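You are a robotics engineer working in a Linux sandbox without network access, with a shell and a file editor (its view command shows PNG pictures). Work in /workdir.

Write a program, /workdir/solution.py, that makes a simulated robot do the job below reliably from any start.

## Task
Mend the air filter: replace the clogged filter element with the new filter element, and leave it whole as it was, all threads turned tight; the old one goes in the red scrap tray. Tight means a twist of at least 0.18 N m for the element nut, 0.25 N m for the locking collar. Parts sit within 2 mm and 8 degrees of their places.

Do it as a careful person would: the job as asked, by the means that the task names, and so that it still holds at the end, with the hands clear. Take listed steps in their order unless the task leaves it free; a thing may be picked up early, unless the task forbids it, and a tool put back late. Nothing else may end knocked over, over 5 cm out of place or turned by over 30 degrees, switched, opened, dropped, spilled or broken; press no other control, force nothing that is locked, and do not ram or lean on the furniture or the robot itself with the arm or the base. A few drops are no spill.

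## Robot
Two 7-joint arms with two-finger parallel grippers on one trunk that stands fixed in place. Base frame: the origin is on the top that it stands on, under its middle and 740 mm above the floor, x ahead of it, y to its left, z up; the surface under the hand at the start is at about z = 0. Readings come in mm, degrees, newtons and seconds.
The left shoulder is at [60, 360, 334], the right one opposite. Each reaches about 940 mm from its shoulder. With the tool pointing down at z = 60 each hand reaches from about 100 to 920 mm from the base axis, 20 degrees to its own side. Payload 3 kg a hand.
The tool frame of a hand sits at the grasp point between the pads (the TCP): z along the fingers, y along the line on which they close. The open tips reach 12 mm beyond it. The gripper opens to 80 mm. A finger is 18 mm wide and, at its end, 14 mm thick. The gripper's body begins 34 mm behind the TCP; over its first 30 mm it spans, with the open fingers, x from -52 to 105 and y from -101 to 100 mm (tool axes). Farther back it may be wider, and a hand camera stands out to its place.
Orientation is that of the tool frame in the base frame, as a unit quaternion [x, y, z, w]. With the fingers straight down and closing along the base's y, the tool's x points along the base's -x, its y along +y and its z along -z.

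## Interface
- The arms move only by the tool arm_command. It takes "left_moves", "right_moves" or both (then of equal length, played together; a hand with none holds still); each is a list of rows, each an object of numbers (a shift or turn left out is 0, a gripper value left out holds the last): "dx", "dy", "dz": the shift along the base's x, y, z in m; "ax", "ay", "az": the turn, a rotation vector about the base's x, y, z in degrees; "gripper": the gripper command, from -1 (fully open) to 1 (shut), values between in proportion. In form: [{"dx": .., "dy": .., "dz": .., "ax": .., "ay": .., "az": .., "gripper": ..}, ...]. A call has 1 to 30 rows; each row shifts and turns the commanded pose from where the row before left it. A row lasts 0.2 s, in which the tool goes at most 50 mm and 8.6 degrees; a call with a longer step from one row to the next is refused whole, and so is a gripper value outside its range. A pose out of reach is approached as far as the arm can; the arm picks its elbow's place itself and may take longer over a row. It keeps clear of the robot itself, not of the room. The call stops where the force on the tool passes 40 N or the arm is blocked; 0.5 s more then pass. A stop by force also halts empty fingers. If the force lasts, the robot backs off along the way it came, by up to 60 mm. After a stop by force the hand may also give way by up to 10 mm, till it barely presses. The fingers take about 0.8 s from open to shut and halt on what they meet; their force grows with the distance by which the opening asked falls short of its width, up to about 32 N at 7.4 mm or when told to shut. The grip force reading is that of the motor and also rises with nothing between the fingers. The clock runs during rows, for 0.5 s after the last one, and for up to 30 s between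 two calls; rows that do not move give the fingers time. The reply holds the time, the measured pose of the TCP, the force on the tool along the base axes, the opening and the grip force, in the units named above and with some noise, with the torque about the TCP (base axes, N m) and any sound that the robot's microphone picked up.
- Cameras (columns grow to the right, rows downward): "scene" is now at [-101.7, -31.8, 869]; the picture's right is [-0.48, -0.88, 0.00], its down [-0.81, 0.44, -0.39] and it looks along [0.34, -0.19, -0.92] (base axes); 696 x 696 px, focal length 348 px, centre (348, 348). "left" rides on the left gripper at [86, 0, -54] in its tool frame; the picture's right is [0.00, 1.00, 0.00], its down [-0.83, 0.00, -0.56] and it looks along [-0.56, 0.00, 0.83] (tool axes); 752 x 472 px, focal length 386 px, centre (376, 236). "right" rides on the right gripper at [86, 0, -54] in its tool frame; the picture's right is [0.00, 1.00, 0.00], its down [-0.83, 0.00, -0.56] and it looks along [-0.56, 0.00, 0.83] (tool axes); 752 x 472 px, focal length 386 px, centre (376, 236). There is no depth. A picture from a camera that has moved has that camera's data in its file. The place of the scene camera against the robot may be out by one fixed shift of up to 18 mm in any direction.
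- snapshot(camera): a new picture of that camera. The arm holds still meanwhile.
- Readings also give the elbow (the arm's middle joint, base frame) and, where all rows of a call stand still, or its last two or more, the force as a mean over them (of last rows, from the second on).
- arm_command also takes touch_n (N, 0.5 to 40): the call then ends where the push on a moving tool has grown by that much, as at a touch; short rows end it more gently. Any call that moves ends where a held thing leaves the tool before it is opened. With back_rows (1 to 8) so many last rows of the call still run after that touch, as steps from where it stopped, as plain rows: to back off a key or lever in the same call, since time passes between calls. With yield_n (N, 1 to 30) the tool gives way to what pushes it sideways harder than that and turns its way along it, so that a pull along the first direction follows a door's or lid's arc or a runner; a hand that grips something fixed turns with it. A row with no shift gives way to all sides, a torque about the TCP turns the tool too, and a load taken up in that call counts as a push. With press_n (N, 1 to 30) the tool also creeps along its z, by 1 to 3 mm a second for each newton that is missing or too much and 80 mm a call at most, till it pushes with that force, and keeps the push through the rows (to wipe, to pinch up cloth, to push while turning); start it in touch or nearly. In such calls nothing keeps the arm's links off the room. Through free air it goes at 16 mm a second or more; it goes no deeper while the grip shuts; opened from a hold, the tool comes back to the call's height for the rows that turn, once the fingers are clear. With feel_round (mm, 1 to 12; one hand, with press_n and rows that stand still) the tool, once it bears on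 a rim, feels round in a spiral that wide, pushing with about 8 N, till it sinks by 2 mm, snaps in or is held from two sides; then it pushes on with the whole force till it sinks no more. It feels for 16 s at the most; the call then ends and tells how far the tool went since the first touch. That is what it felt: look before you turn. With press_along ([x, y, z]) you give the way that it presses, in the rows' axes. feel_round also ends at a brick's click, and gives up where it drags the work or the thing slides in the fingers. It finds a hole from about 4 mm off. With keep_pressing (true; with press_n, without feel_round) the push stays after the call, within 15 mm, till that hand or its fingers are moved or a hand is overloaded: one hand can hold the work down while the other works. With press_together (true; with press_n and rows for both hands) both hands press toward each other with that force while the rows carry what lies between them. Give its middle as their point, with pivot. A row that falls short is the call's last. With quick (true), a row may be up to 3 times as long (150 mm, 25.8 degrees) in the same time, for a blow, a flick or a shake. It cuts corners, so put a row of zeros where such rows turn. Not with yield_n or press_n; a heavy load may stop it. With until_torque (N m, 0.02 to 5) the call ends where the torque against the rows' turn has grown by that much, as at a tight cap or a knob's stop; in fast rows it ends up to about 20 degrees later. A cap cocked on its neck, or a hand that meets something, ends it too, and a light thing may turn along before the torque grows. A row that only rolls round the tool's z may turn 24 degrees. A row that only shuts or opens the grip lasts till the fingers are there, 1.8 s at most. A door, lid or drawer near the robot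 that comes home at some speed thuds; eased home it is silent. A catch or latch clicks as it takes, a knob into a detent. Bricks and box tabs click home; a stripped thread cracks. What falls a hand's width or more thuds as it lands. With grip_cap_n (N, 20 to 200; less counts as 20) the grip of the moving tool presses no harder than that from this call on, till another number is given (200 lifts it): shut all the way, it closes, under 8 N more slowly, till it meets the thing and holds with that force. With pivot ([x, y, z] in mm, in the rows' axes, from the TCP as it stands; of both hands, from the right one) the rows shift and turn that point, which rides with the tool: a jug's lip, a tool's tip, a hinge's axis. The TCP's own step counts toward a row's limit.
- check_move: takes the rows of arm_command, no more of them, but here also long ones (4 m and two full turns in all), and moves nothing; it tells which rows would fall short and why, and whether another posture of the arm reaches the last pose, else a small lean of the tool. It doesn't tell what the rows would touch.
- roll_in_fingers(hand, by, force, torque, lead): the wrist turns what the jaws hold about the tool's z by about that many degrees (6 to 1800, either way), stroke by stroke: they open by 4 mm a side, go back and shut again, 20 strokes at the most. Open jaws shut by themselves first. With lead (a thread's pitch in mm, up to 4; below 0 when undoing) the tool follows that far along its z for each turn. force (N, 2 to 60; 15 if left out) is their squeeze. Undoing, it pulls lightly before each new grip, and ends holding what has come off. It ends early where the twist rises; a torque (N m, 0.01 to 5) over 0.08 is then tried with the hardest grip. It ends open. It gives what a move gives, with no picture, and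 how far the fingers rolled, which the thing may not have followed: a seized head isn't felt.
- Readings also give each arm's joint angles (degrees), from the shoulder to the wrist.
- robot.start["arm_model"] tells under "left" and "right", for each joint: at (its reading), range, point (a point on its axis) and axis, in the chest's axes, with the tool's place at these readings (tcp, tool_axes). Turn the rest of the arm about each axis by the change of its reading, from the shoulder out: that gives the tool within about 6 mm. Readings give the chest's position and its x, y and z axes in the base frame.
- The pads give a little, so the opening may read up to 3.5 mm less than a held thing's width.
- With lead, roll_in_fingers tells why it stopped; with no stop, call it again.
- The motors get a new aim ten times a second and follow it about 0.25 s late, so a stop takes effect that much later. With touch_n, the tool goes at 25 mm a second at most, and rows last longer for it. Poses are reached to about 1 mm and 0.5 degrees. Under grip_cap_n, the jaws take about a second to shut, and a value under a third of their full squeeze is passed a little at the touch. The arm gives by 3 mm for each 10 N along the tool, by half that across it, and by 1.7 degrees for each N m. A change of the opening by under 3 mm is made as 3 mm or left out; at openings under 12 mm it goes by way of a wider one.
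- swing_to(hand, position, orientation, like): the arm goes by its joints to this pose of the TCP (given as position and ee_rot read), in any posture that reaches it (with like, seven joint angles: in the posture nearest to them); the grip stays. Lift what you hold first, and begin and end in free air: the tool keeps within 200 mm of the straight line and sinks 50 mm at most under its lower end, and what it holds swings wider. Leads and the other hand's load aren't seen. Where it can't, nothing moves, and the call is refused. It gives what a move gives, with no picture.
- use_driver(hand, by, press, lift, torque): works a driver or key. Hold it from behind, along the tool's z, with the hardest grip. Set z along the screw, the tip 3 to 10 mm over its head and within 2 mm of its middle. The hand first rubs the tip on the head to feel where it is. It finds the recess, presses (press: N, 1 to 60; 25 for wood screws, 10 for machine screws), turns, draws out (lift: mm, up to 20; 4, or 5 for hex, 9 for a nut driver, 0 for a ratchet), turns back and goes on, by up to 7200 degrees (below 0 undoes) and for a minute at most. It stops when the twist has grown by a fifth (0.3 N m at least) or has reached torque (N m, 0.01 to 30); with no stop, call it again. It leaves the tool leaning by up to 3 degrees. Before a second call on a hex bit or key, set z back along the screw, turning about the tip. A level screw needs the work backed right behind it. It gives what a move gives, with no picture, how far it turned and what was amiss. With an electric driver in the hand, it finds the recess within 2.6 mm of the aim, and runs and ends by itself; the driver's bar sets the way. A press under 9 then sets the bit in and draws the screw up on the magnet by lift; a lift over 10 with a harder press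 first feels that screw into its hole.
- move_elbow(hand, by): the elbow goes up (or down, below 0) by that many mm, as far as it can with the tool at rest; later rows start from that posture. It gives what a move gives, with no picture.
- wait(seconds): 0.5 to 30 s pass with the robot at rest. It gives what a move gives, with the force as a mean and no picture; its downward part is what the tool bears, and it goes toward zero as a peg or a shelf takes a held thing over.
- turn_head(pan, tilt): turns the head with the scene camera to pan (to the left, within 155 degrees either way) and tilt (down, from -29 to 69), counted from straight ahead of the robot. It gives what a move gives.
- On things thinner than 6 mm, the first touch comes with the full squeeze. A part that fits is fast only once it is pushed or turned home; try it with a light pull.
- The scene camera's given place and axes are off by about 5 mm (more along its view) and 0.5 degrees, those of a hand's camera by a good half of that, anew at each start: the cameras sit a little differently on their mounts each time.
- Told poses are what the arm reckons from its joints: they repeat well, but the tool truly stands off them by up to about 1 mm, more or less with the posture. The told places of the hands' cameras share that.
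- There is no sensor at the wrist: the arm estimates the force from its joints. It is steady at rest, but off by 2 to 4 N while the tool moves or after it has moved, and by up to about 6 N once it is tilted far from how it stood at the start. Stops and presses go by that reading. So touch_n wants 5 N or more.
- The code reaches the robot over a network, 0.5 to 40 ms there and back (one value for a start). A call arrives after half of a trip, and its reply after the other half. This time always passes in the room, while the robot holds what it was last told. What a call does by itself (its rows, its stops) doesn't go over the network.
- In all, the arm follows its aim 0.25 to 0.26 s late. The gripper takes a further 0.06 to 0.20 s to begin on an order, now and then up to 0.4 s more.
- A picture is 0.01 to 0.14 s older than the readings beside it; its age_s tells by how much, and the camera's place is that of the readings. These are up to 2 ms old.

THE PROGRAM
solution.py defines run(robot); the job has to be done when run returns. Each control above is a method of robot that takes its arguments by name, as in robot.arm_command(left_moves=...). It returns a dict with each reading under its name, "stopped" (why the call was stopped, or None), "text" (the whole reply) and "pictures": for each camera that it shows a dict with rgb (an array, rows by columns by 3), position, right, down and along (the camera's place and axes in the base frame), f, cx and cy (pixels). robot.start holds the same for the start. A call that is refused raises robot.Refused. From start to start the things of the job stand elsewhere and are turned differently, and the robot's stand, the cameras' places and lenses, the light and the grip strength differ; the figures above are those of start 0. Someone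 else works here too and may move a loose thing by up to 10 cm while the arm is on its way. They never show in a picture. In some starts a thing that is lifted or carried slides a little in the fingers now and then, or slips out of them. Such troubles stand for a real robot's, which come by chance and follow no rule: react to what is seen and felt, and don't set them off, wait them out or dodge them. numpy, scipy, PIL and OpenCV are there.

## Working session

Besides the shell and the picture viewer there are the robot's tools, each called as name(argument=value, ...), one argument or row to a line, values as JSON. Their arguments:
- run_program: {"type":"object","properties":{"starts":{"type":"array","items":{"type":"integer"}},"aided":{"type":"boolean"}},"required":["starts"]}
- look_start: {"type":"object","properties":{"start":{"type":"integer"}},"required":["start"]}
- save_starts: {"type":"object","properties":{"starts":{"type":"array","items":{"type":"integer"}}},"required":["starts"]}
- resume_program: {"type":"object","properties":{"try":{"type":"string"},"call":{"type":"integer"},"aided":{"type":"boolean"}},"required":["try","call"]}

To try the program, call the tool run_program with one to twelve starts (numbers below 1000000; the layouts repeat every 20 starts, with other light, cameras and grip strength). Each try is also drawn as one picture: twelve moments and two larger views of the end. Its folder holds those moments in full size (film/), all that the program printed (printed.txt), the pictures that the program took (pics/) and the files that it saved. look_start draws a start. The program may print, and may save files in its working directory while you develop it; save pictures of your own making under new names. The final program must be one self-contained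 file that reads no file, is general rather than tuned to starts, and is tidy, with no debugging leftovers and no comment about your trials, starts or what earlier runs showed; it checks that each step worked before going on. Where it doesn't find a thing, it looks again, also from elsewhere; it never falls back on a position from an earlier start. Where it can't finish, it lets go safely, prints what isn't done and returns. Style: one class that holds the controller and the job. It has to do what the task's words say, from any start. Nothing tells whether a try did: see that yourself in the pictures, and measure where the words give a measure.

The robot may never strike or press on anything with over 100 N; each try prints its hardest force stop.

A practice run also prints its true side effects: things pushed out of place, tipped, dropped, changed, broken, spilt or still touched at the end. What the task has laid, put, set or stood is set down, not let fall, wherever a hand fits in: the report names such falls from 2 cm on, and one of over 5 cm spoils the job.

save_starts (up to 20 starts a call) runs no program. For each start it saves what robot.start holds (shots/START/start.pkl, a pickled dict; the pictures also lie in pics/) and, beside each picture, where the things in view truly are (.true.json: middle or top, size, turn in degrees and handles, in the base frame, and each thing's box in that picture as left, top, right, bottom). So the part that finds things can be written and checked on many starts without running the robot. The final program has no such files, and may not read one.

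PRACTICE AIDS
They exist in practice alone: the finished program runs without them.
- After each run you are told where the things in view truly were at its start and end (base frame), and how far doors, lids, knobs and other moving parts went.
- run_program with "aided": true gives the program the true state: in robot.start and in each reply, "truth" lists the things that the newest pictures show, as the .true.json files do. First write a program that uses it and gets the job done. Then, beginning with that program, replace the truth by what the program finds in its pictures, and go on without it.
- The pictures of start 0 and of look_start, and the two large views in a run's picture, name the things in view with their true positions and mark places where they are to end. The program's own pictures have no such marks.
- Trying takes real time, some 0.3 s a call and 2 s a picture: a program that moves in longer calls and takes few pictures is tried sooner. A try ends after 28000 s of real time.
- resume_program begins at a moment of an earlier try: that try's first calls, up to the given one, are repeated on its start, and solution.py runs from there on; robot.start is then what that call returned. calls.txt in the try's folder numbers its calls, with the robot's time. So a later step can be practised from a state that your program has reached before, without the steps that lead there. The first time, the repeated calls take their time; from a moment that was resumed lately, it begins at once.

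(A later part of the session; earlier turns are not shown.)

```bash
cd /workdir; cat > dev/exp.py <<'EOF'
import numpy as np, cv2, pickle, time
from scipy.spatial.transform import Rotation as Rot
np.set_printoptions(precision=1, suppress=True)
def down(yaw=0.0, tilt=0.0):
    return Rot.from_euler('z', yaw, degrees=True) * Rot.from_quat([0, 1, 0, 0]) * Rot.from_euler('y', tilt, degrees=True)
def side(az, tilt):
    return down(az + 180, 90 - tilt)
def P(xy, z): return np.array([xy[0], xy[1], z], float)
class B:
    def __init__(s, robot):
        s.r = robot; s.last = robot.start; s.truth = robot.start.get('truth', [])
        if 'left_position' not in s.last: s.keep(robot.wait(seconds=0.5))
        s.aim = {h: (s.pos(h), s.rot(h)) for h in ('left', 'right')}
    def pos(s, h): return np.array(s.last[h + '_position'], float)
    def rot(s, h): return Rot.from_quat(s.last[h + '_ee_rot'])
    def keep(s, rep):
        if 'left_position' in rep: s.last = rep
        s.truth = rep.get('truth', [])
        return rep
    def sync(s, h): s.aim[h] = (s.pos(h), s.rot(h))
    def rows(s, h, way, step=45, ang=8):
        p0, R0 = s.aim[h]; out = []
        for p, R in way:
            R = R or R0
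            d = np.array(p, float) - p0; rv = (R * R0.inv()).as_rotvec(degrees=True)
            n = int(max(1, np.ceil(np.linalg.norm(d) / step), np.ceil(np.linalg.norm(rv) / ang)))
            out += [dict(dx=d[0] / n / 1e3, dy=d[1] / n / 1e3, dz=d[2] / n / 1e3, ax=rv[0] / n, ay=rv[1] / n, az=rv[2] / n) for _ in range(n)]
            p0, R0 = np.array(p, float), R
        return out, (p0, R0)
    def cmd(s, h, rows, **k): return s.keep(s.r.arm_command(**{h + '_moves': rows}, **k))
    def go(s, h, p, R=None, step=45, ang=8, quiet=True, **k):
        rows, end = s.rows(h, [(p, R)], step, ang)
        for i in range(0, len(rows), 30):
            rep = s.cmd(h, rows[i:i + 30], **k)
            if rep['stopped']: break
        s.aim[h] = end
        bad = np.linalg.norm(s.pos(h) - end[0]) > 3
        if rep['stopped'] or bad: s.aim[h] = (s.pos(h), end[1])
        if bad and not rep['stopped']: print(rep['text'])
        if not quiet or rep['stopped'] or bad: s.say(h, 'go %s' % np.array(p))
        return rep['stopped']
    def say(s, h, tag=''):
        l = s.last
        extra = [x for x in l['text'].split('\n') if not x.startswith(('stops so', 'time', 'left_', 'right_', 'left joints', 'right joints', 'chest', 'head', 'stopped'))]
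        print(tag, '| t', l['time'], 'p', l[h + '_position'], 'F', l[h + '_ft_force'], 'Tz', l[h + '_torque'][2], 'w', l[h + '_grip_width'], 'gf', l[h + '_grasp_force'], (l['stopped'] or '').replace('the force on the tool ', '')[:100].split('; the comm')[0], *extra)
    def tru(s, *names):
        out = [t for t in s.truth if any(n in t['name'] for n in names) and 'centre' in t]
        print('     ', '; '.join('%s %s y%s t%s' % (v['name'].split()[-1], v['centre'], v['yaw'], v['tilt']) for v in out))
        return out
    def grip(s, h, w, **k): return s.cmd(h, [dict(gripper=float(np.clip(1 - w / 40, -1, 1)))], **k)
    def snap(s, cam, name=None):
        rep = s.keep(s.r.snapshot(camera=cam)); pic = rep['pictures'][cam]
        if name:
            pickle.dump((pic, rep.get('truth'), {k: v for k, v in s.last.items() if k.startswith(('left_', 'right_'))}), open(name + '.pkl', 'wb'))
            cv2.imwrite(name + '.png', pic['rgb'][..., ::-1])
        return pic
    def settle(s, h, xy, tol=.35):
        for i in range(6):
            e = np.array(xy[:2]) - s.pos(h)[:2]
            if np.linalg.norm(e) < tol: break
            s.cmd(h, [dict(dx=e[0] / 1e3, dy=e[1] / 1e3)])
        s.aim[h] = (P(xy, s.aim[h][0][2]), s.aim[h][1])
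        return i, np.linalg.norm(e)
    def enter(s, h, C, az, azh):
        s.go(h, P(C, 290), down(0))
        s.go(h, s.at(C, azh, 10, 200), side(azh, 11))
        s.go(h, s.at(C, az, 8, 61), side(az, 11), step=20)
        s.go(h, s.at(C, az, 3, 61), side(az, 11))
    def leave(s, h, C, az, azh):
        s.go(h, s.at(C, az, 8, 61), side(az, 11))
        s.go(h, s.at(C, azh, 10, 200), side(azh, 11), step=20)
        s.go(h, P(C, 290), down(0))
    def at(s, C, az, d, z):
        return np.array([C[0] - d * np.cos(np.radians(az)), C[1] - d * np.sin(np.radians(az)), z])
EOF
cat dev/exp.py > solution.py; cat >> solution.py <<'EOF'

def run(robot):
    b = B(robot)
    h = 'left'
    C = np.array([t['centre'] for t in robot.start['truth'] if t['name'] == 'locking collar'][0])[:2]
    b.go('right', [430, -360, 600], down(0))
    b.go(h, P(C, 350), down(0))
    for y0 in (0, -45):
      for azh in (-140, -120, -100):
        for az in (-105, -90):
            way = [(P(C, 290), down(y0)), (b.at(C, azh, 10, 200), side(azh, 11)), (b.at(C, az, 8, 61), side(az, 11))]
            rows, _ = b.rows(h, way, 100, 16)
            print(y0, azh, az, len(rows), robot.check_move(left_moves=rows)['text'][:200])
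    b.enter(h, C, -98, -130)
    print(b.last['left_joint angles'], b.last['left_elbow'])
    print(robot.check_move(left_moves=[dict(az=5)] * 12)['text'])
    print(robot.check_move(left_moves=[dict(az=-5)] * 12)['text'])
    b.snap('scene', 'sc'); b.snap(h, 'side')
    for i in range(3):
        for az in (-70, -98):
            b.go(h, b.at(C, az, 3, 61), side(az, 11), quiet=False); print(b.last['left_joint angles'], b.last['left_elbow'])
    b.leave(h, C, -98, -130)
    print(b.last['left_joint angles'], b.last['left_elbow'])
EOF
```

```text
(no output)
```

run_program(
  starts=[2],
  aided=true,
)

```text
start 2: the program ran to its end; ended at 24 s after 31 calls; force stops 0; side effects: none; picture: runs/014_start2/film.png
truly, at the start (base frame, mm): new filter element middle [9.0, -104.0, 18.0], turned 151.0 degrees; clear filter bowl middle [180.0, 60.0, 111.0], turned -90.0 degrees; slotted guard middle [180.0, 60.0, 100.0], turned -90.0 degrees; element nut middle [180.0, 60.0, 129.0], turned -90.0 degrees; locking collar middle [180.0, 60.0, 58.0], turned -90.0 degrees; scrap top [167.0, -113.0, 4.0], turned 69.0 degrees; filter leaflet middle [391.0, 114.0, 133.0], turned -85.0 degrees
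truly, at the end (base frame, mm): swirl ring middle [180.0, 60.0, 65.0], turned -90.0 degrees; new filter element middle [9.0, -104.0, 18.0], turned 151.0 degrees; clear filter bowl middle [180.0, 60.0, 111.0], turned -90.0 degrees; slotted guard middle [180.0, 60.0, 100.0], turned -90.0 degrees; element nut middle [180.0, 60.0, 129.0], turned -90.0 degrees; locking collar middle [180.0, 60.0, 58.0], turned -90.0 degrees; clogged filter element middle [180.0, 60.0, 88.0], turned -90.0 degrees; scrap top [167.0, -113.0, 4.0], turned 69.0 degrees; filter leaflet middle [415.0, 108.0, 133.0], turned -88.0 degrees; red scrap tray middle [167.0, -113.0, 11.0], turned 69.0 degrees
es the last pose from here; it does with the tool turned by [-1
-45 -100 -105 14 left hand would fall short: row 10, 11, 12, 13 (row 10: joint 4 at its end (1 is at the shoulder); short by 6.0 mm and 9.0 degrees; another posture of the arm reaches the last pose)
-45 -100 -90 14 left hand would fall short: row 10, 11, 12, 13, 14 (row 10: joint 4 at its end (1 is at the shoulder); short by 6.0 mm and 9.0 degrees; no clear posture reaches the last pose from here; it does with t
[24.5, 28.0, 8.0, 166.9, 116.8, 82.0, -15.3] [256.0, 257.9, 574.8]
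left hand would fall short: row 2, 3, 4, 5, 6, 7, 8, 9, 10, 11, 12 (row 2: the arm would meet the robot's body; short by 0.0 mm and 5.0 degrees; another posture of the arm reaches the last pose)
every row is in reach
go [179.   62.8  61. ] | t 11.7 p [179.5, 62.8, 60.3] F [1.8, 0.7, 1.7] Tz -0.12 w 80.0 gf 0.0  left hand out of reach, approached as far as the arm can: row 2 (row 2: the arm would meet the robot's body; short by 0.0 mm and 7.0 degrees)
[24.0, 28.4, 9.2, 168.2, 121.5, 83.5, -16.8] [258.1, 258.0, 572.9]
go [180.4  63.   61. ] | t 13.1 p [180.8, 62.5, 60.7] F [1.0, 0.6, 2.4] Tz 0.09 w 80.0 gf 0.1 stopped in row 4 (left hand): the arm was blocked the left forearm leant on something, up to 20 N
[25.8, 27.4, 5.6, 160.6, 98.4, 77.6, -8.5] [252.9, 258.0, 577.0]
go [179.   62.8  61. ] | t 14.4 p [179.5, 63.6, 60.8] F [1.7, 0.0, 1.6] Tz 0.03 w 80.0 gf 0.1  left hand out of reach, approached as far as the arm can: row 4 (row 4: the arm would meet the robot's body; short by 1.0 mm and 7.0 degrees)
[23.0, 28.5, 9.8, 168.4, 121.3, 83.3, -17.2] [258.9, 260.0, 572.9]
go [180.4  63.   61. ] | t 16.0 p [181.7, 63.5, 61.0] F [1.7, 1.6, 2.6] Tz 0.28 w 80.0 gf 0.0 stopped in row 4 (left hand): the arm was blocked the left forearm leant on something, up to 27 N
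[25.7, 27.8, 5.5, 157.7, 90.7, 76.7, -5.8] [255.0, 258.0, 575.0]
go [179.   62.8  61. ] | t 17.3 p [178.9, 63.7, 60.9] F [2.8, 1.5, 1.3] Tz -0.08 w 80.0 gf 0.1 
[21.9, 28.7, 10.8, 168.5, 121.5, 83.0, -17.7] [261.0, 263.0, 572.0]
go [180.4  63.   61. ] | t 18.6 p [180.5, 63.3, 60.7] F [0.2, 1.8, 3.8] Tz 0.36 w 80.0 gf 0.0 
[24.7, 27.9, 6.5, 157.5, 89.9, 76.2, -5.6] [255.9, 259.2, 575.1]
go [181.1  67.9  61. ] | t 19.4 p [181.1, 64.8, 60.7] F [1.4, 0.9, 2.5] Tz 0.13 w 80.0 gf 0.1 stopped in row 1 (left hand): the arm was blocked (forearm on something outside) the left forearm leant on something, up to 14 N
[35.3, -28.2, 35.1, 146.6, 5.4, 78.2, 57.1] [-41.0, 373.1, 644.0]
```

```bash
cd /workdir; head -c 2500 runs/014_start2/printed.txt
```

```text
0 -140 -105 10 every row is in reach
0 -140 -90 11 left hand would fall short: row 11 (row 11: the arm would meet the robot's body; short by 11.0 mm and 4.0 degrees; no clear posture reaches the last pose from here; it does with the tool turned by [-1
0 -120 -105 10 every row is in reach
0 -120 -90 10 left hand would fall short: row 10 (row 10: the arm would meet the robot's body; short by 17.0 mm and 4.0 degrees; no clear posture reaches the last pose from here; it does with the tool turned by [-1
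0 -100 -105 10 left hand would fall short: row 6, 7, 8, 9, 10 (row 6: joint 4 at its end (1 is at the shoulder); short by 13.0 mm and 15.0 degrees; another posture of the arm reaches the last pose)
0 -100 -90 10 left hand would fall short: row 6, 7, 8, 9, 10 (row 6: joint 4 at its end (1 is at the shoulder); short by 13.0 mm and 15.0 degrees; no clear posture reaches the last pose from here; it does with the 
-45 -140 -105 13 every row is in reach
-45 -140 -90 14 left hand would fall short: row 14 (row 14: the arm would meet the robot's body; short by 11.0 mm and 4.0 degrees; no clear posture reaches the last pose from here; it does with the tool turned by [-1
-45 -120 -105 13 every row is in reach
-45 -120 -90 13 left hand would fall short: row 13 (row 13: the arm would meet the robot's body; short by 19.0 mm and 4.0 degrees; no clear posture reaches the last pose from here; it does with the tool turned by [-1
-45 -100 -105 14 left hand would fall short: row 10, 11, 12, 13 (row 10: joint 4 at its end (1 is at the shoulder); short by 6.0 mm and 9.0 degrees; another posture of the arm reaches the last pose)
-45 -100 -90 14 left hand would fall short: row 10, 11, 12, 13, 14 (row 10: joint 4 at its end (1 is at the shoulder); short by 6.0 mm and 9.0 degrees; no clear posture reaches the last pose from here; it does with t
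[24.5, 28.0, 8.0, 166.9, 116.8, 82.0, -15.3] [256.0, 257.9, 574.8]
left hand would fall short: row 2, 3, 4, 5, 6, 7, 8, 9, 10, 11, 12 (row 2: the arm would meet the robot's body; short by 0.0 mm and 5.0 degrees; another posture of the arm reaches the last pose)
every row is in reach
go [179.   62.8  61. ] | t 11.7 p [179.5, 62.8, 60.3] F [1.8, 0.7, 1.7] Tz -0.12 w 80.0 gf 0.0  left hand out of reach, approached as far as the arm can: row 2 (row 2: the arm would meet the robot's body; short by 0.0 mm and 7.0 degrees)
[24.0, 28.4, 9.2, 168.2, 121.5, 83.5, -16.8] [258.1, 258.0, 572.9]
go [180.4  63.   61. ] | t 13.1 p [180.8, 62.5, 60.7] F [1.0, 0.6,
```

```bash
cd /workdir; cat > dev/drawarm.py <<'EOF'
import sys,pickle,cv2,numpy as np
sys.path.insert(0,'dev'); from kin import *
def proj(p,X):
    D=np.atleast_2d(X)-p['position']; d=D@p['along']
    return np.c_[p['cx']+p['f']*(D@p['right'])/d,p['cy']+p['f']*(D@p['down'])/d],p['f']/d
st=pickle.load(open('shots/2/start.pkl','rb'))
pic,_,rd=pickle.load(open('runs/014_start2/sc.pkl','rb'))
im=cv2.resize(np.ascontiguousarray(pic['rgb'][...,::-1]),None,fx=2,fy=2,interpolation=cv2.INTER_CUBIC)
for h in ('left','right'):
    A=Arm(st,h); t,R,P,ax=A.fk(rd[h+'_joint angles'])
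    print(h,t,P[5],ax[5])
    for X,r,c in [(P[5],55,(0,255,0)),(P[5]+75*ax[5],55,(0,0,255)),(P[5]-75*ax[5],55,(255,0,0)),(P[6],50,(0,255,255)),(P[3],70,(255,0,255))]:
        uv,s=proj(pic,X); cv2.circle(im,tuple((uv[0]*2).astype(int)),int(2*r*s[0]),c,1)
cv2.imwrite('pics/a.png',im[100:950,0:1100])
EOF
python3 dev/drawarm.py
```

```text
left [179.76418014  62.96037165  60.54937662] [227.66646844 245.35335893 183.1291675 ] [-0.96345601  0.08151737  0.25516159]
right [ 429.61801104 -359.57505467  599.66803294] [ 341.62301771 -364.72772664  806.63071433] [-6.02801037e-02  9.98181216e-01 -7.54929833e-04]
```

View /workdir/pics/a.png

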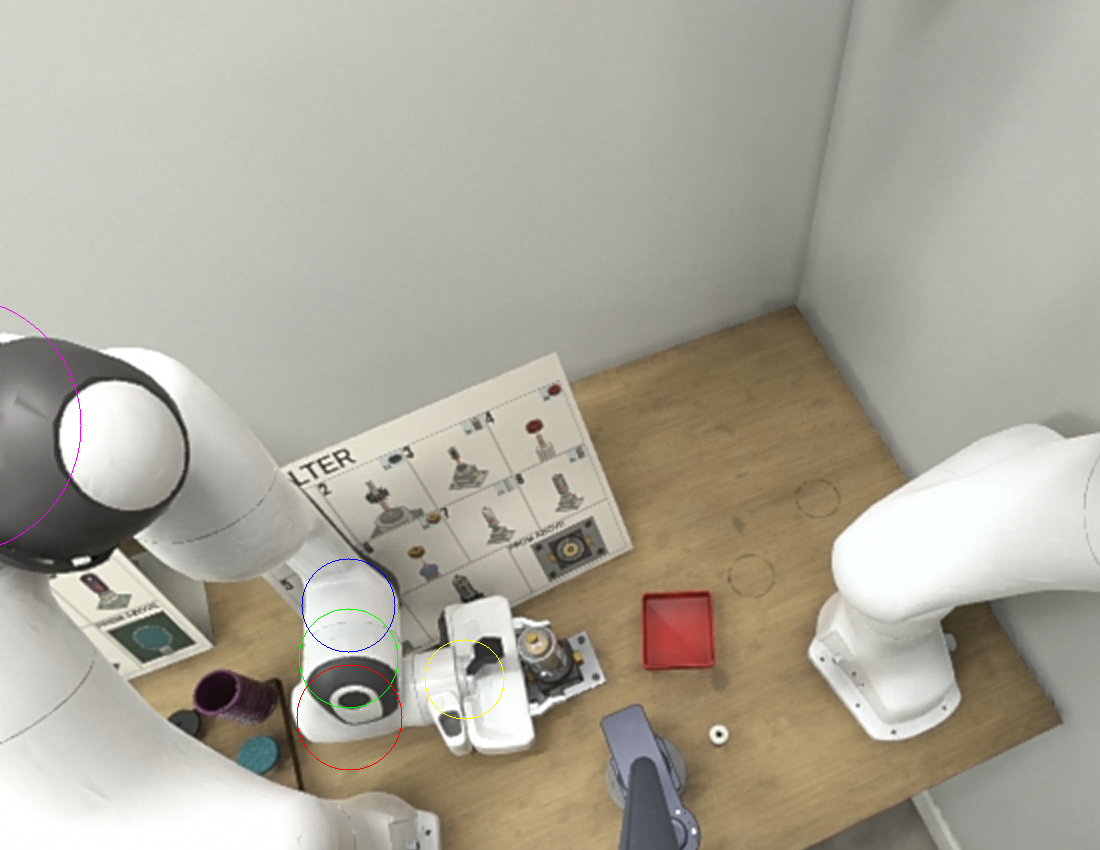

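```bash
cd /workdir; ls; ls dev runs; cat dev/exp.py; cat dev/kin.py
```

```text
dev
pics
runs
shots
solution.py
start0
dev:
base.py
drawarm.py
exp.py
kin.py
mont.py
ortho.py

runs:
002_start0
003_start0
004_start0
005_start0
006_start0
007_start0
008_start0
009_start0
010_start0
011_start0
012_start0
013_start0
013_start2
014_start2
import numpy as np, cv2, pickle, time
from scipy.spatial.transform import Rotation as Rot
np.set_printoptions(precision=1, suppress=True)
def down(yaw=0.0, tilt=0.0):
    return Rot.from_euler('z', yaw, degrees=True) * Rot.from_quat([0, 1, 0, 0]) * Rot.from_euler('y', tilt, degrees=True)
def side(az, tilt):
    return down(az + 180, 90 - tilt)
def P(xy, z): return np.array([xy[0], xy[1], z], float)
class B:
    def __init__(s, robot):
        s.r = robot; s.last = robot.start; s.truth = robot.start.get('truth', [])
        if 'left_position' not in s.last: s.keep(robot.wait(seconds=0.5))
        s.aim = {h: (s.pos(h), s.rot(h)) for h in ('left', 'right')}
    def pos(s, h): return np.array(s.last[h + '_position'], float)
    def rot(s, h): return Rot.from_quat(s.last[h + '_ee_rot'])
    def keep(s, rep):
        if 'left_position' in rep: s.last = rep
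        s.truth = rep.get('truth', [])
        return rep
    def sync(s, h): s.aim[h] = (s.pos(h), s.rot(h))
    def rows(s, h, way, step=45, ang=8):
        p0, R0 = s.aim[h]; out = []
        for p, R in way:
            R = R or R0
            d = np.array(p, float) - p0; rv = (R * R0.inv()).as_rotvec(degrees=True)
            n = int(max(1, np.ceil(np.linalg.norm(d) / step), np.ceil(np.linalg.norm(rv) / ang)))
            out += [dict(dx=d[0] / n / 1e3, dy=d[1] / n / 1e3, dz=d[2] / n / 1e3, ax=rv[0] / n, ay=rv[1] / n, az=rv[2] / n) for _ in range(n)]
            p0, R0 = np.array(p, float), R
        return out, (p0, R0)
    def cmd(s, h, rows, **k): return s.keep(s.r.arm_command(**{h + '_moves': rows}, **k))
    def go(s, h, p, R=None, step=45, ang=8, quiet=True, **k):
        rows, end = s.rows(h, [(p, R)], step, ang)
        for i in range(0, len(rows), 30):
            rep = s.cmd(h, rows[i:i + 30], **k)
            if rep['stopped']: break
        s.aim[h] = end
        bad = np.linalg.norm(s.pos(h) - end[0]) > 3
        if rep['stopped'] or bad: s.aim[h] = (s.pos(h), end[1])
        if bad and not rep['stopped']: print(rep['text'])
        if not quiet or rep['stopped'] or bad: s.say(h, 'go %s' % np.array(p))
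        return rep['stopped']
    def say(s, h, tag=''):
        l = s.last
        extra = [x for x in l['text'].split('\n') if not x.startswith(('stops so', 'time', 'left_', 'right_', 'left joints', 'right joints', 'chest', 'head', 'stopped'))]
        print(tag, '| t', l['time'], 'p', l[h + '_position'], 'F', l[h + '_ft_force'], 'Tz', l[h + '_torque'][2], 'w', l[h + '_grip_width'], 'gf', l[h + '_grasp_force'], (l['stopped'] or '').replace('the force on the tool ', '')[:100].split('; the comm')[0], *extra)
    def tru(s, *names):
        out = [t for t in s.truth if any(n in t['name'] for n in names) and 'centre' in t]
        print('     ', '; '.join('%s %s y%s t%s' % (v['name'].split()[-1], v['centre'], v['yaw'], v['tilt']) for v in out))
        return out
    def grip(s, h, w, **k): return s.cmd(h, [dict(gripper=float(np.clip(1 - w / 40, -1, 1)))], **k)
    def snap(s, cam, name=None):
        rep = s.keep(s.r.snapshot(camera=cam)); pic = rep['pictures'][cam]
        if name:
            pickle.dump((pic, rep.get('truth'), {k: v for k, v in s.last.items() if k.startswith(('left_', 'right_'))}), open(name + '.pkl', 'wb'))
            cv2.imwrite(name + '.png', pic['rgb'][..., ::-1])
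        return pic
    def settle(s, h, xy, tol=.35):
        for i in range(6):
            e = np.array(xy[:2]) - s.pos(h)[:2]
            if np.linalg.norm(e) < tol: break
            s.cmd(h, [dict(dx=e[0] / 1e3, dy=e[1] / 1e3)])
        s.aim[h] = (P(xy, s.aim[h][0][2]), s.aim[h][1])
        return i, np.linalg.norm(e)
    def enter(s, h, C, az, azh):
        s.go(h, P(C, 290), down(0))
        s.go(h, s.at(C, azh, 10, 200), side(azh, 11))
        s.go(h, s.at(C, az, 8, 61), side(az, 11), step=20)
        s.go(h, s.at(C, az, 3, 61), side(az, 11))
    def leave(s, h, C, az, azh):
        s.go(h, s.at(C, az, 8, 61), side(az, 11))
        s.go(h, s.at(C, azh, 10, 200), side(azh, 11), step=20)
        s.go(h, P(C, 290), down(0))
    def at(s, C, az, d, z):
        return np.array([C[0] - d * np.cos(np.radians(az)), C[1] - d * np.sin(np.radians(az)), z])
import numpy as np, pickle
from scipy.spatial.transform import Rotation as Rot
class Arm:
    def __init__(s, start, h):
        m = start['arm_model'][h]
        C = np.array(start['chest axes']).T; c = np.array(start['chest position'])
        s.at = np.array(m['at']); s.rng = np.array(m['range'])
        s.pt = np.array(m['point']) @ C.T + c
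        s.ax = np.array(m['axis']) @ C.T; s.ax /= np.linalg.norm(s.ax, axis=1)[:, None]
        s.tcp = C @ m['tcp'] + c
        s.R = C @ np.array(m['tool_axes']).T
    def fk(s, q):
        R = np.eye(3); t = np.zeros(3); P = []; A = []
        for p, a, d in zip(s.pt, s.ax, np.radians(np.array(q) - s.at)):
            P.append(R @ p + t); A.append(R @ a)
            K = np.array([[0, -a[2], a[1]], [a[2], 0, -a[0]], [-a[1], a[0], 0]])
            r = np.eye(3) + np.sin(d) * K + (1 - np.cos(d)) * K @ K
            t = t + R @ (p - r @ p); R = R @ r
        return R @ s.tcp + t, R @ s.R, np.array(P), np.array(A)
    def ik(s, p, R, q0, it=80):
        q = np.array(q0, float)
        for _ in range(it):
            t, Rt, P, A = s.fk(q)
            e = np.r_[(p - t) / 300, Rot.from_matrix(R @ Rt.T).as_rotvec()]
            if np.linalg.norm(e) < 1e-4: return q
            J = np.vstack([np.cross(A, t - P).T / 300, A.T])
            dq = J.T @ np.linalg.solve(J @ J.T + 1e-3 * np.eye(6), e)
            dq *= min(1, 0.4 / np.abs(dq).max())
            q = np.clip(q + np.degrees(dq), s.rng[:, 0] + 1, s.rng[:, 1] - 1)
        return None
def side(az, tilt):
    """tool z toward azimuth az, dipping by tilt; camera (tool x) up"""
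    a, t = np.radians([az, tilt])
    z = np.array([np.cos(a) * np.cos(t), np.sin(a) * np.cos(t), -np.sin(t)])
    x = np.array([np.cos(a) * np.sin(t), np.sin(a) * np.sin(t), np.cos(t)])
    return np.c_[x, np.cross(z, x), z]
if __name__ == '__main__':
    np.set_printoptions(precision=0, suppress=True, linewidth=200)
    st = pickle.load(open('shots/0/start.pkl', 'rb'))
    rs = np.random.RandomState(0)
    for h, azs in (('left', range(-150, -29, 20)), ('right', range(50, 151, 20))):
        A = Arm(st, h)
        for f in [(280, 60), (280, -40), (180, 60)]:
            for az in azs:
                sols = []
                for k in range(40):
                    q = A.ik(np.array([*f, 58.]), side(az, 8), rs.uniform(A.rng[:, 0], A.rng[:, 1]))
                    if q is None: continue
                    _, _, P, _ = A.fk(q)
                    mar = np.minimum(q - A.rng[:, 0], A.rng[:, 1] - q).min()
                    if P[4][2] > 120 and P[3][2] > 250: sols.append((mar, q, P[3], P[4]))
                sols.sort(key=lambda x: -x[0])
                print(h, f, az, len(sols), *(sols[0] if sols else []))
```

```bash
cd /workdir; cat dev/ortho.py dev/mont.py; cat shots/0/pics/000_scene.true.json | head -c 5000
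```

```text
import pickle,cv2,numpy as np,sys
def ortho(p,z=0,x0=-150,x1=850,y0=-750,y1=550,res=2.5):
    X,Y=np.meshgrid(np.arange(x1,x0,-res),np.arange(y1,y0,-res),indexing='ij')
    D=np.stack([X,Y,np.full_like(X,z)],-1)-p['position']
    d=D@p['along']
    u=p['cx']+p['f']*(D@p['right'])/d-.5; v=p['cy']+p['f']*(D@p['down'])/d-.5
    o=cv2.remap(np.ascontiguousarray(p['rgb'][...,::-1]),u.astype('f4'),v.astype('f4'),cv2.INTER_CUBIC)
    return o
if __name__=='__main__':
    ims=[]
    for s in map(int,sys.argv[1:]):
        d=pickle.load(open(f'shots/{s}/start.pkl','rb'))
        o=ortho(d['pictures']['scene'])
        for x in range(-100,851,100):
            for y in range(-700,551,100):
                cv2.circle(o,(int((550-y)/2.5),int((850-x)/2.5)),1 if (x or y) else 3,(0,255,0),-1)
        cv2.putText(o,str(s),(3,14),0,.5,(0,255,255),1)
        ims.append(o)
    cv2.imwrite('pics/a.png',np.vstack([np.hstack(ims[i:i+3]) for i in range(0,len(ims),3)]))
import sys,cv2,numpy as np
# usage: mont.py dir out cols scale crop(x0,y0,x1,y1 or -) names...
d,out,cols,sc,crop=sys.argv[1:6]; cols=int(cols); sc=float(sc)
ims=[]
for n in sys.argv[6:]:
    a=cv2.imread(f'{d}/{n}.png')
    if a.shape[0]==472: a=np.ascontiguousarray(a[::-1,::-1])
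    if crop!='-':
        x0,y0,x1,y1=map(int,crop.split(',')); a=a[y0:y1,x0:x1]
    a=cv2.resize(a,None,fx=sc,fy=sc,interpolation=cv2.INTER_AREA if sc<1 else cv2.INTER_CUBIC)
    cv2.putText(a,n[-22:],(3,14),0,.45,(0,255,255),1); ims.append(a)
H=max(a.shape[0] for a in ims);W=max(a.shape[1] for a in ims)
ims=[np.pad(a,((0,H-a.shape[0]),(0,W-a.shape[1]),(0,0))) for a in ims]
while len(ims)%cols: ims.append(ims[0]*0)
cv2.imwrite(out,np.vstack([np.hstack(ims[i:i+cols]) for i in range(0,len(ims),cols)]))
{"time_s": 0.0, "things": [{"name": "new filter element", "centre": [292.0, -195.0, 18.0], "size": [24.0, 23.0, 36.0], "yaw": 57.0, "tilt": 0, "foot_top_z": [0.0, 36.0], "box": [327, 320, 336, 333]}, {"name": "clear filter bowl", "centre": [280.0, -40.0, 111.0], "size": [49.0, 49.0, 109.0], "yaw": -90.0, "tilt": 0, "foot_top_z": [56.0, 165.0], "box": [264, 327, 285, 354]}, {"name": "slotted guard", "centre": [280.0, -40.0, 100.0], "size": [50.0, 50.0, 80.0], "yaw": -90.0, "tilt": 0, "foot_top_z": [60.0, 140.0], "box": [263, 327, 287, 356]}, {"name": "element nut", "centre": [280.0, -40.0, 129.0], "size": [26.0, 25.0, 15.0], "yaw": -90.0, "tilt": 0, "foot_top_z": [122.0, 137.0], "box": [267, 332, 279, 343]}, {"name": "locking collar", "centre": [280.0, -40.0, 58.0], "size": [59.0, 59.0, 17.0], "yaw": -90.0, "tilt": 0, "foot_top_z": [50.0, 67.0], "box": [267, 339, 291, 361]}, {"name": "scrap", "top": [184.0, -244.0, 4.0], "size": [94.0, 104.0], "yaw": -109.0}, {"name": "filter leaflet", "centre": [618.0, -143.0, 133.0], "size": [420.0, 193.0, 265.0], "yaw": -92.0, "tilt": 0, "foot_top_z": [0.0, 265.0], "box": [154, 143, 343, 303]}]}
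```

View /workdir/start0/pics/000_scene.png

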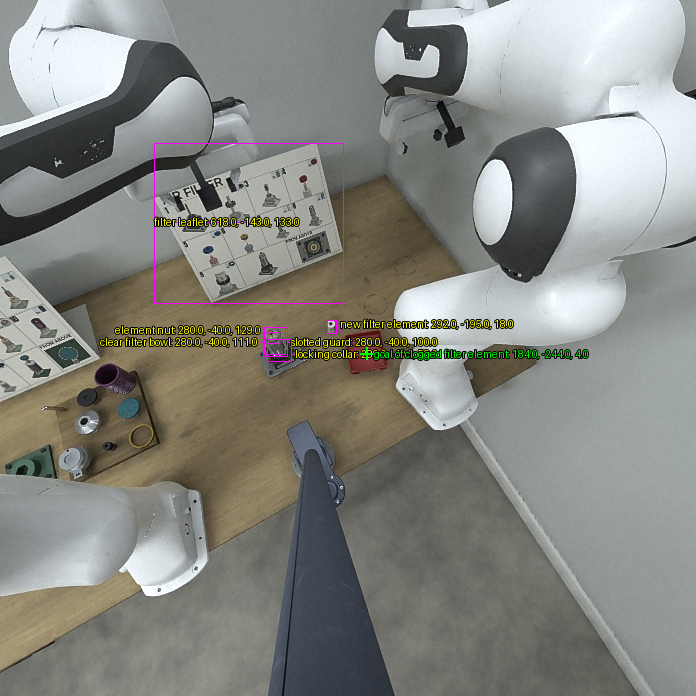

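```bash
cd /workdir; ls runs/009_start0 runs/007_start0 pics; python dev/mont.py runs/009_start0 pics/a.png 3 0.6 - nut_pre nut_grip nut_held baffle_pre baffle_grip baffle_parked seal_pre clogged_pre stud; cat solution.py | tail -40
```

```text
pics:
a.png
b.png
m0.png
m1.png
m2.png
m3.png
m4.png

runs/007_start0:
calls.txt
film
film.png
l0.pkl
l0.png
l2.pkl
l2.png
l3.pkl
l3.png
pics
printed.txt
r0.pkl
r0.png
r1.pkl
r1.png
r2.pkl
r2.png
r3.pkl
r3.png
r4.pkl
r4.png
solution.py

runs/009_start0:
baffle_grip.pkl
baffle_grip.png
baffle_held.pkl
baffle_held.png
baffle_parked.pkl
baffle_parked.png
baffle_pre.pkl
baffle_pre.png
calls.txt
clogged_grip.pkl
clogged_grip.png
clogged_held.pkl
clogged_held.png
clogged_parked.pkl
clogged_parked.png
clogged_pre.pkl
clogged_pre.png
film
film.png
nut_held.pkl
nut_held.png
nut_parked.pkl
nut_parked.png
pics
printed.txt
seal_grip.pkl
seal_grip.png
seal_held.pkl
seal_held.png
seal_parked.pkl
seal_parked.png
seal_pre.pkl
seal_pre.png
solution.py
stud.pkl
stud.png
stud2.pkl
stud2.png
        for i in range(6):
            e = np.array(xy[:2]) - s.pos(h)[:2]
            if np.linalg.norm(e) < tol: break
            s.cmd(h, [dict(dx=e[0] / 1e3, dy=e[1] / 1e3)])
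        s.aim[h] = (P(xy, s.aim[h][0][2]), s.aim[h][1])
        return i, np.linalg.norm(e)
    def enter(s, h, C, az, azh):
        s.go(h, P(C, 290), down(0))
        s.go(h, s.at(C, azh, 10, 200), side(azh, 11))
        s.go(h, s.at(C, az, 8, 61), side(az, 11), step=20)
        s.go(h, s.at(C, az, 3, 61), side(az, 11))
    def leave(s, h, C, az, azh):
        s.go(h, s.at(C, az, 8, 61), side(az, 11))
        s.go(h, s.at(C, azh, 10, 200), side(azh, 11), step=20)
        s.go(h, P(C, 290), down(0))
    def at(s, C, az, d, z):
        return np.array([C[0] - d * np.cos(np.radians(az)), C[1] - d * np.sin(np.radians(az)), z])

def run(robot):
    b = B(robot)
    h = 'left'
    C = np.array([t['centre'] for t in robot.start['truth'] if t['name'] == 'locking collar'][0])[:2]
    b.go('right', [430, -360, 600], down(0))
    b.go(h, P(C, 350), down(0))
    for y0 in (0, -45):
      for azh in (-140, -120, -100):
        for az in (-105, -90):
            way = [(P(C, 290), down(y0)), (b.at(C, azh, 10, 200), side(azh, 11)), (b.at(C, az, 8, 61), side(az, 11))]
            rows, _ = b.rows(h, way, 100, 16)
            print(y0, azh, az, len(rows), robot.check_move(left_moves=rows)['text'][:200])
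    b.enter(h, C, -98, -130)
    print(b.last['left_joint angles'], b.last['left_elbow'])
    print(robot.check_move(left_moves=[dict(az=5)] * 12)['text'])
    print(robot.check_move(left_moves=[dict(az=-5)] * 12)['text'])
    b.snap('scene', 'sc'); b.snap(h, 'side')
    for i in range(3):
        for az in (-70, -98):
            b.go(h, b.at(C, az, 3, 61), side(az, 11), quiet=False); print(b.last['left_joint angles'], b.last['left_elbow'])
    b.leave(h, C, -98, -130)
    print(b.last['left_joint angles'], b.last['left_elbow'])[ WARN:0@0.010] global loadsave.cpp:275 findDecoder imread_('runs/009_start0/nut_pre.png'): can't open/read file: check file path/integrity
Traceback (most recent call last):
  File "/workdir/dev/mont.py", line 7, in <module>
    if a.shape[0]==472: a=np.ascontiguousarray(a[::-1,::-1])
       ^^^^^^^
AttributeError: 'NoneType' object has no attribute 'shape'
```

View /workdir/pics/a.png

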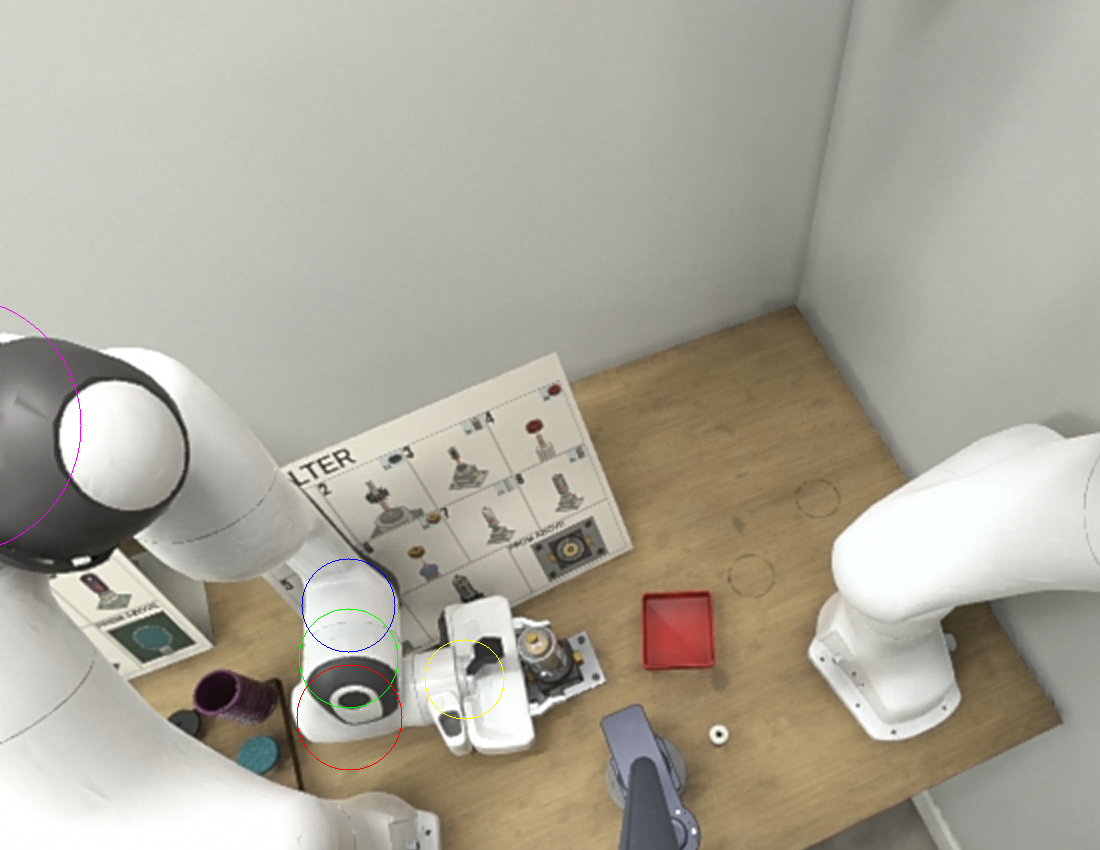

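```bash
cd /workdir; python dev/mont.py runs/009_start0 pics/a.png 3 0.7 - nut_held nut_parked baffle_pre baffle_grip baffle_held baffle_parked seal_pre seal_held clogged_pre clogged_held clogged_parked stud
```

```text
(no output)
```

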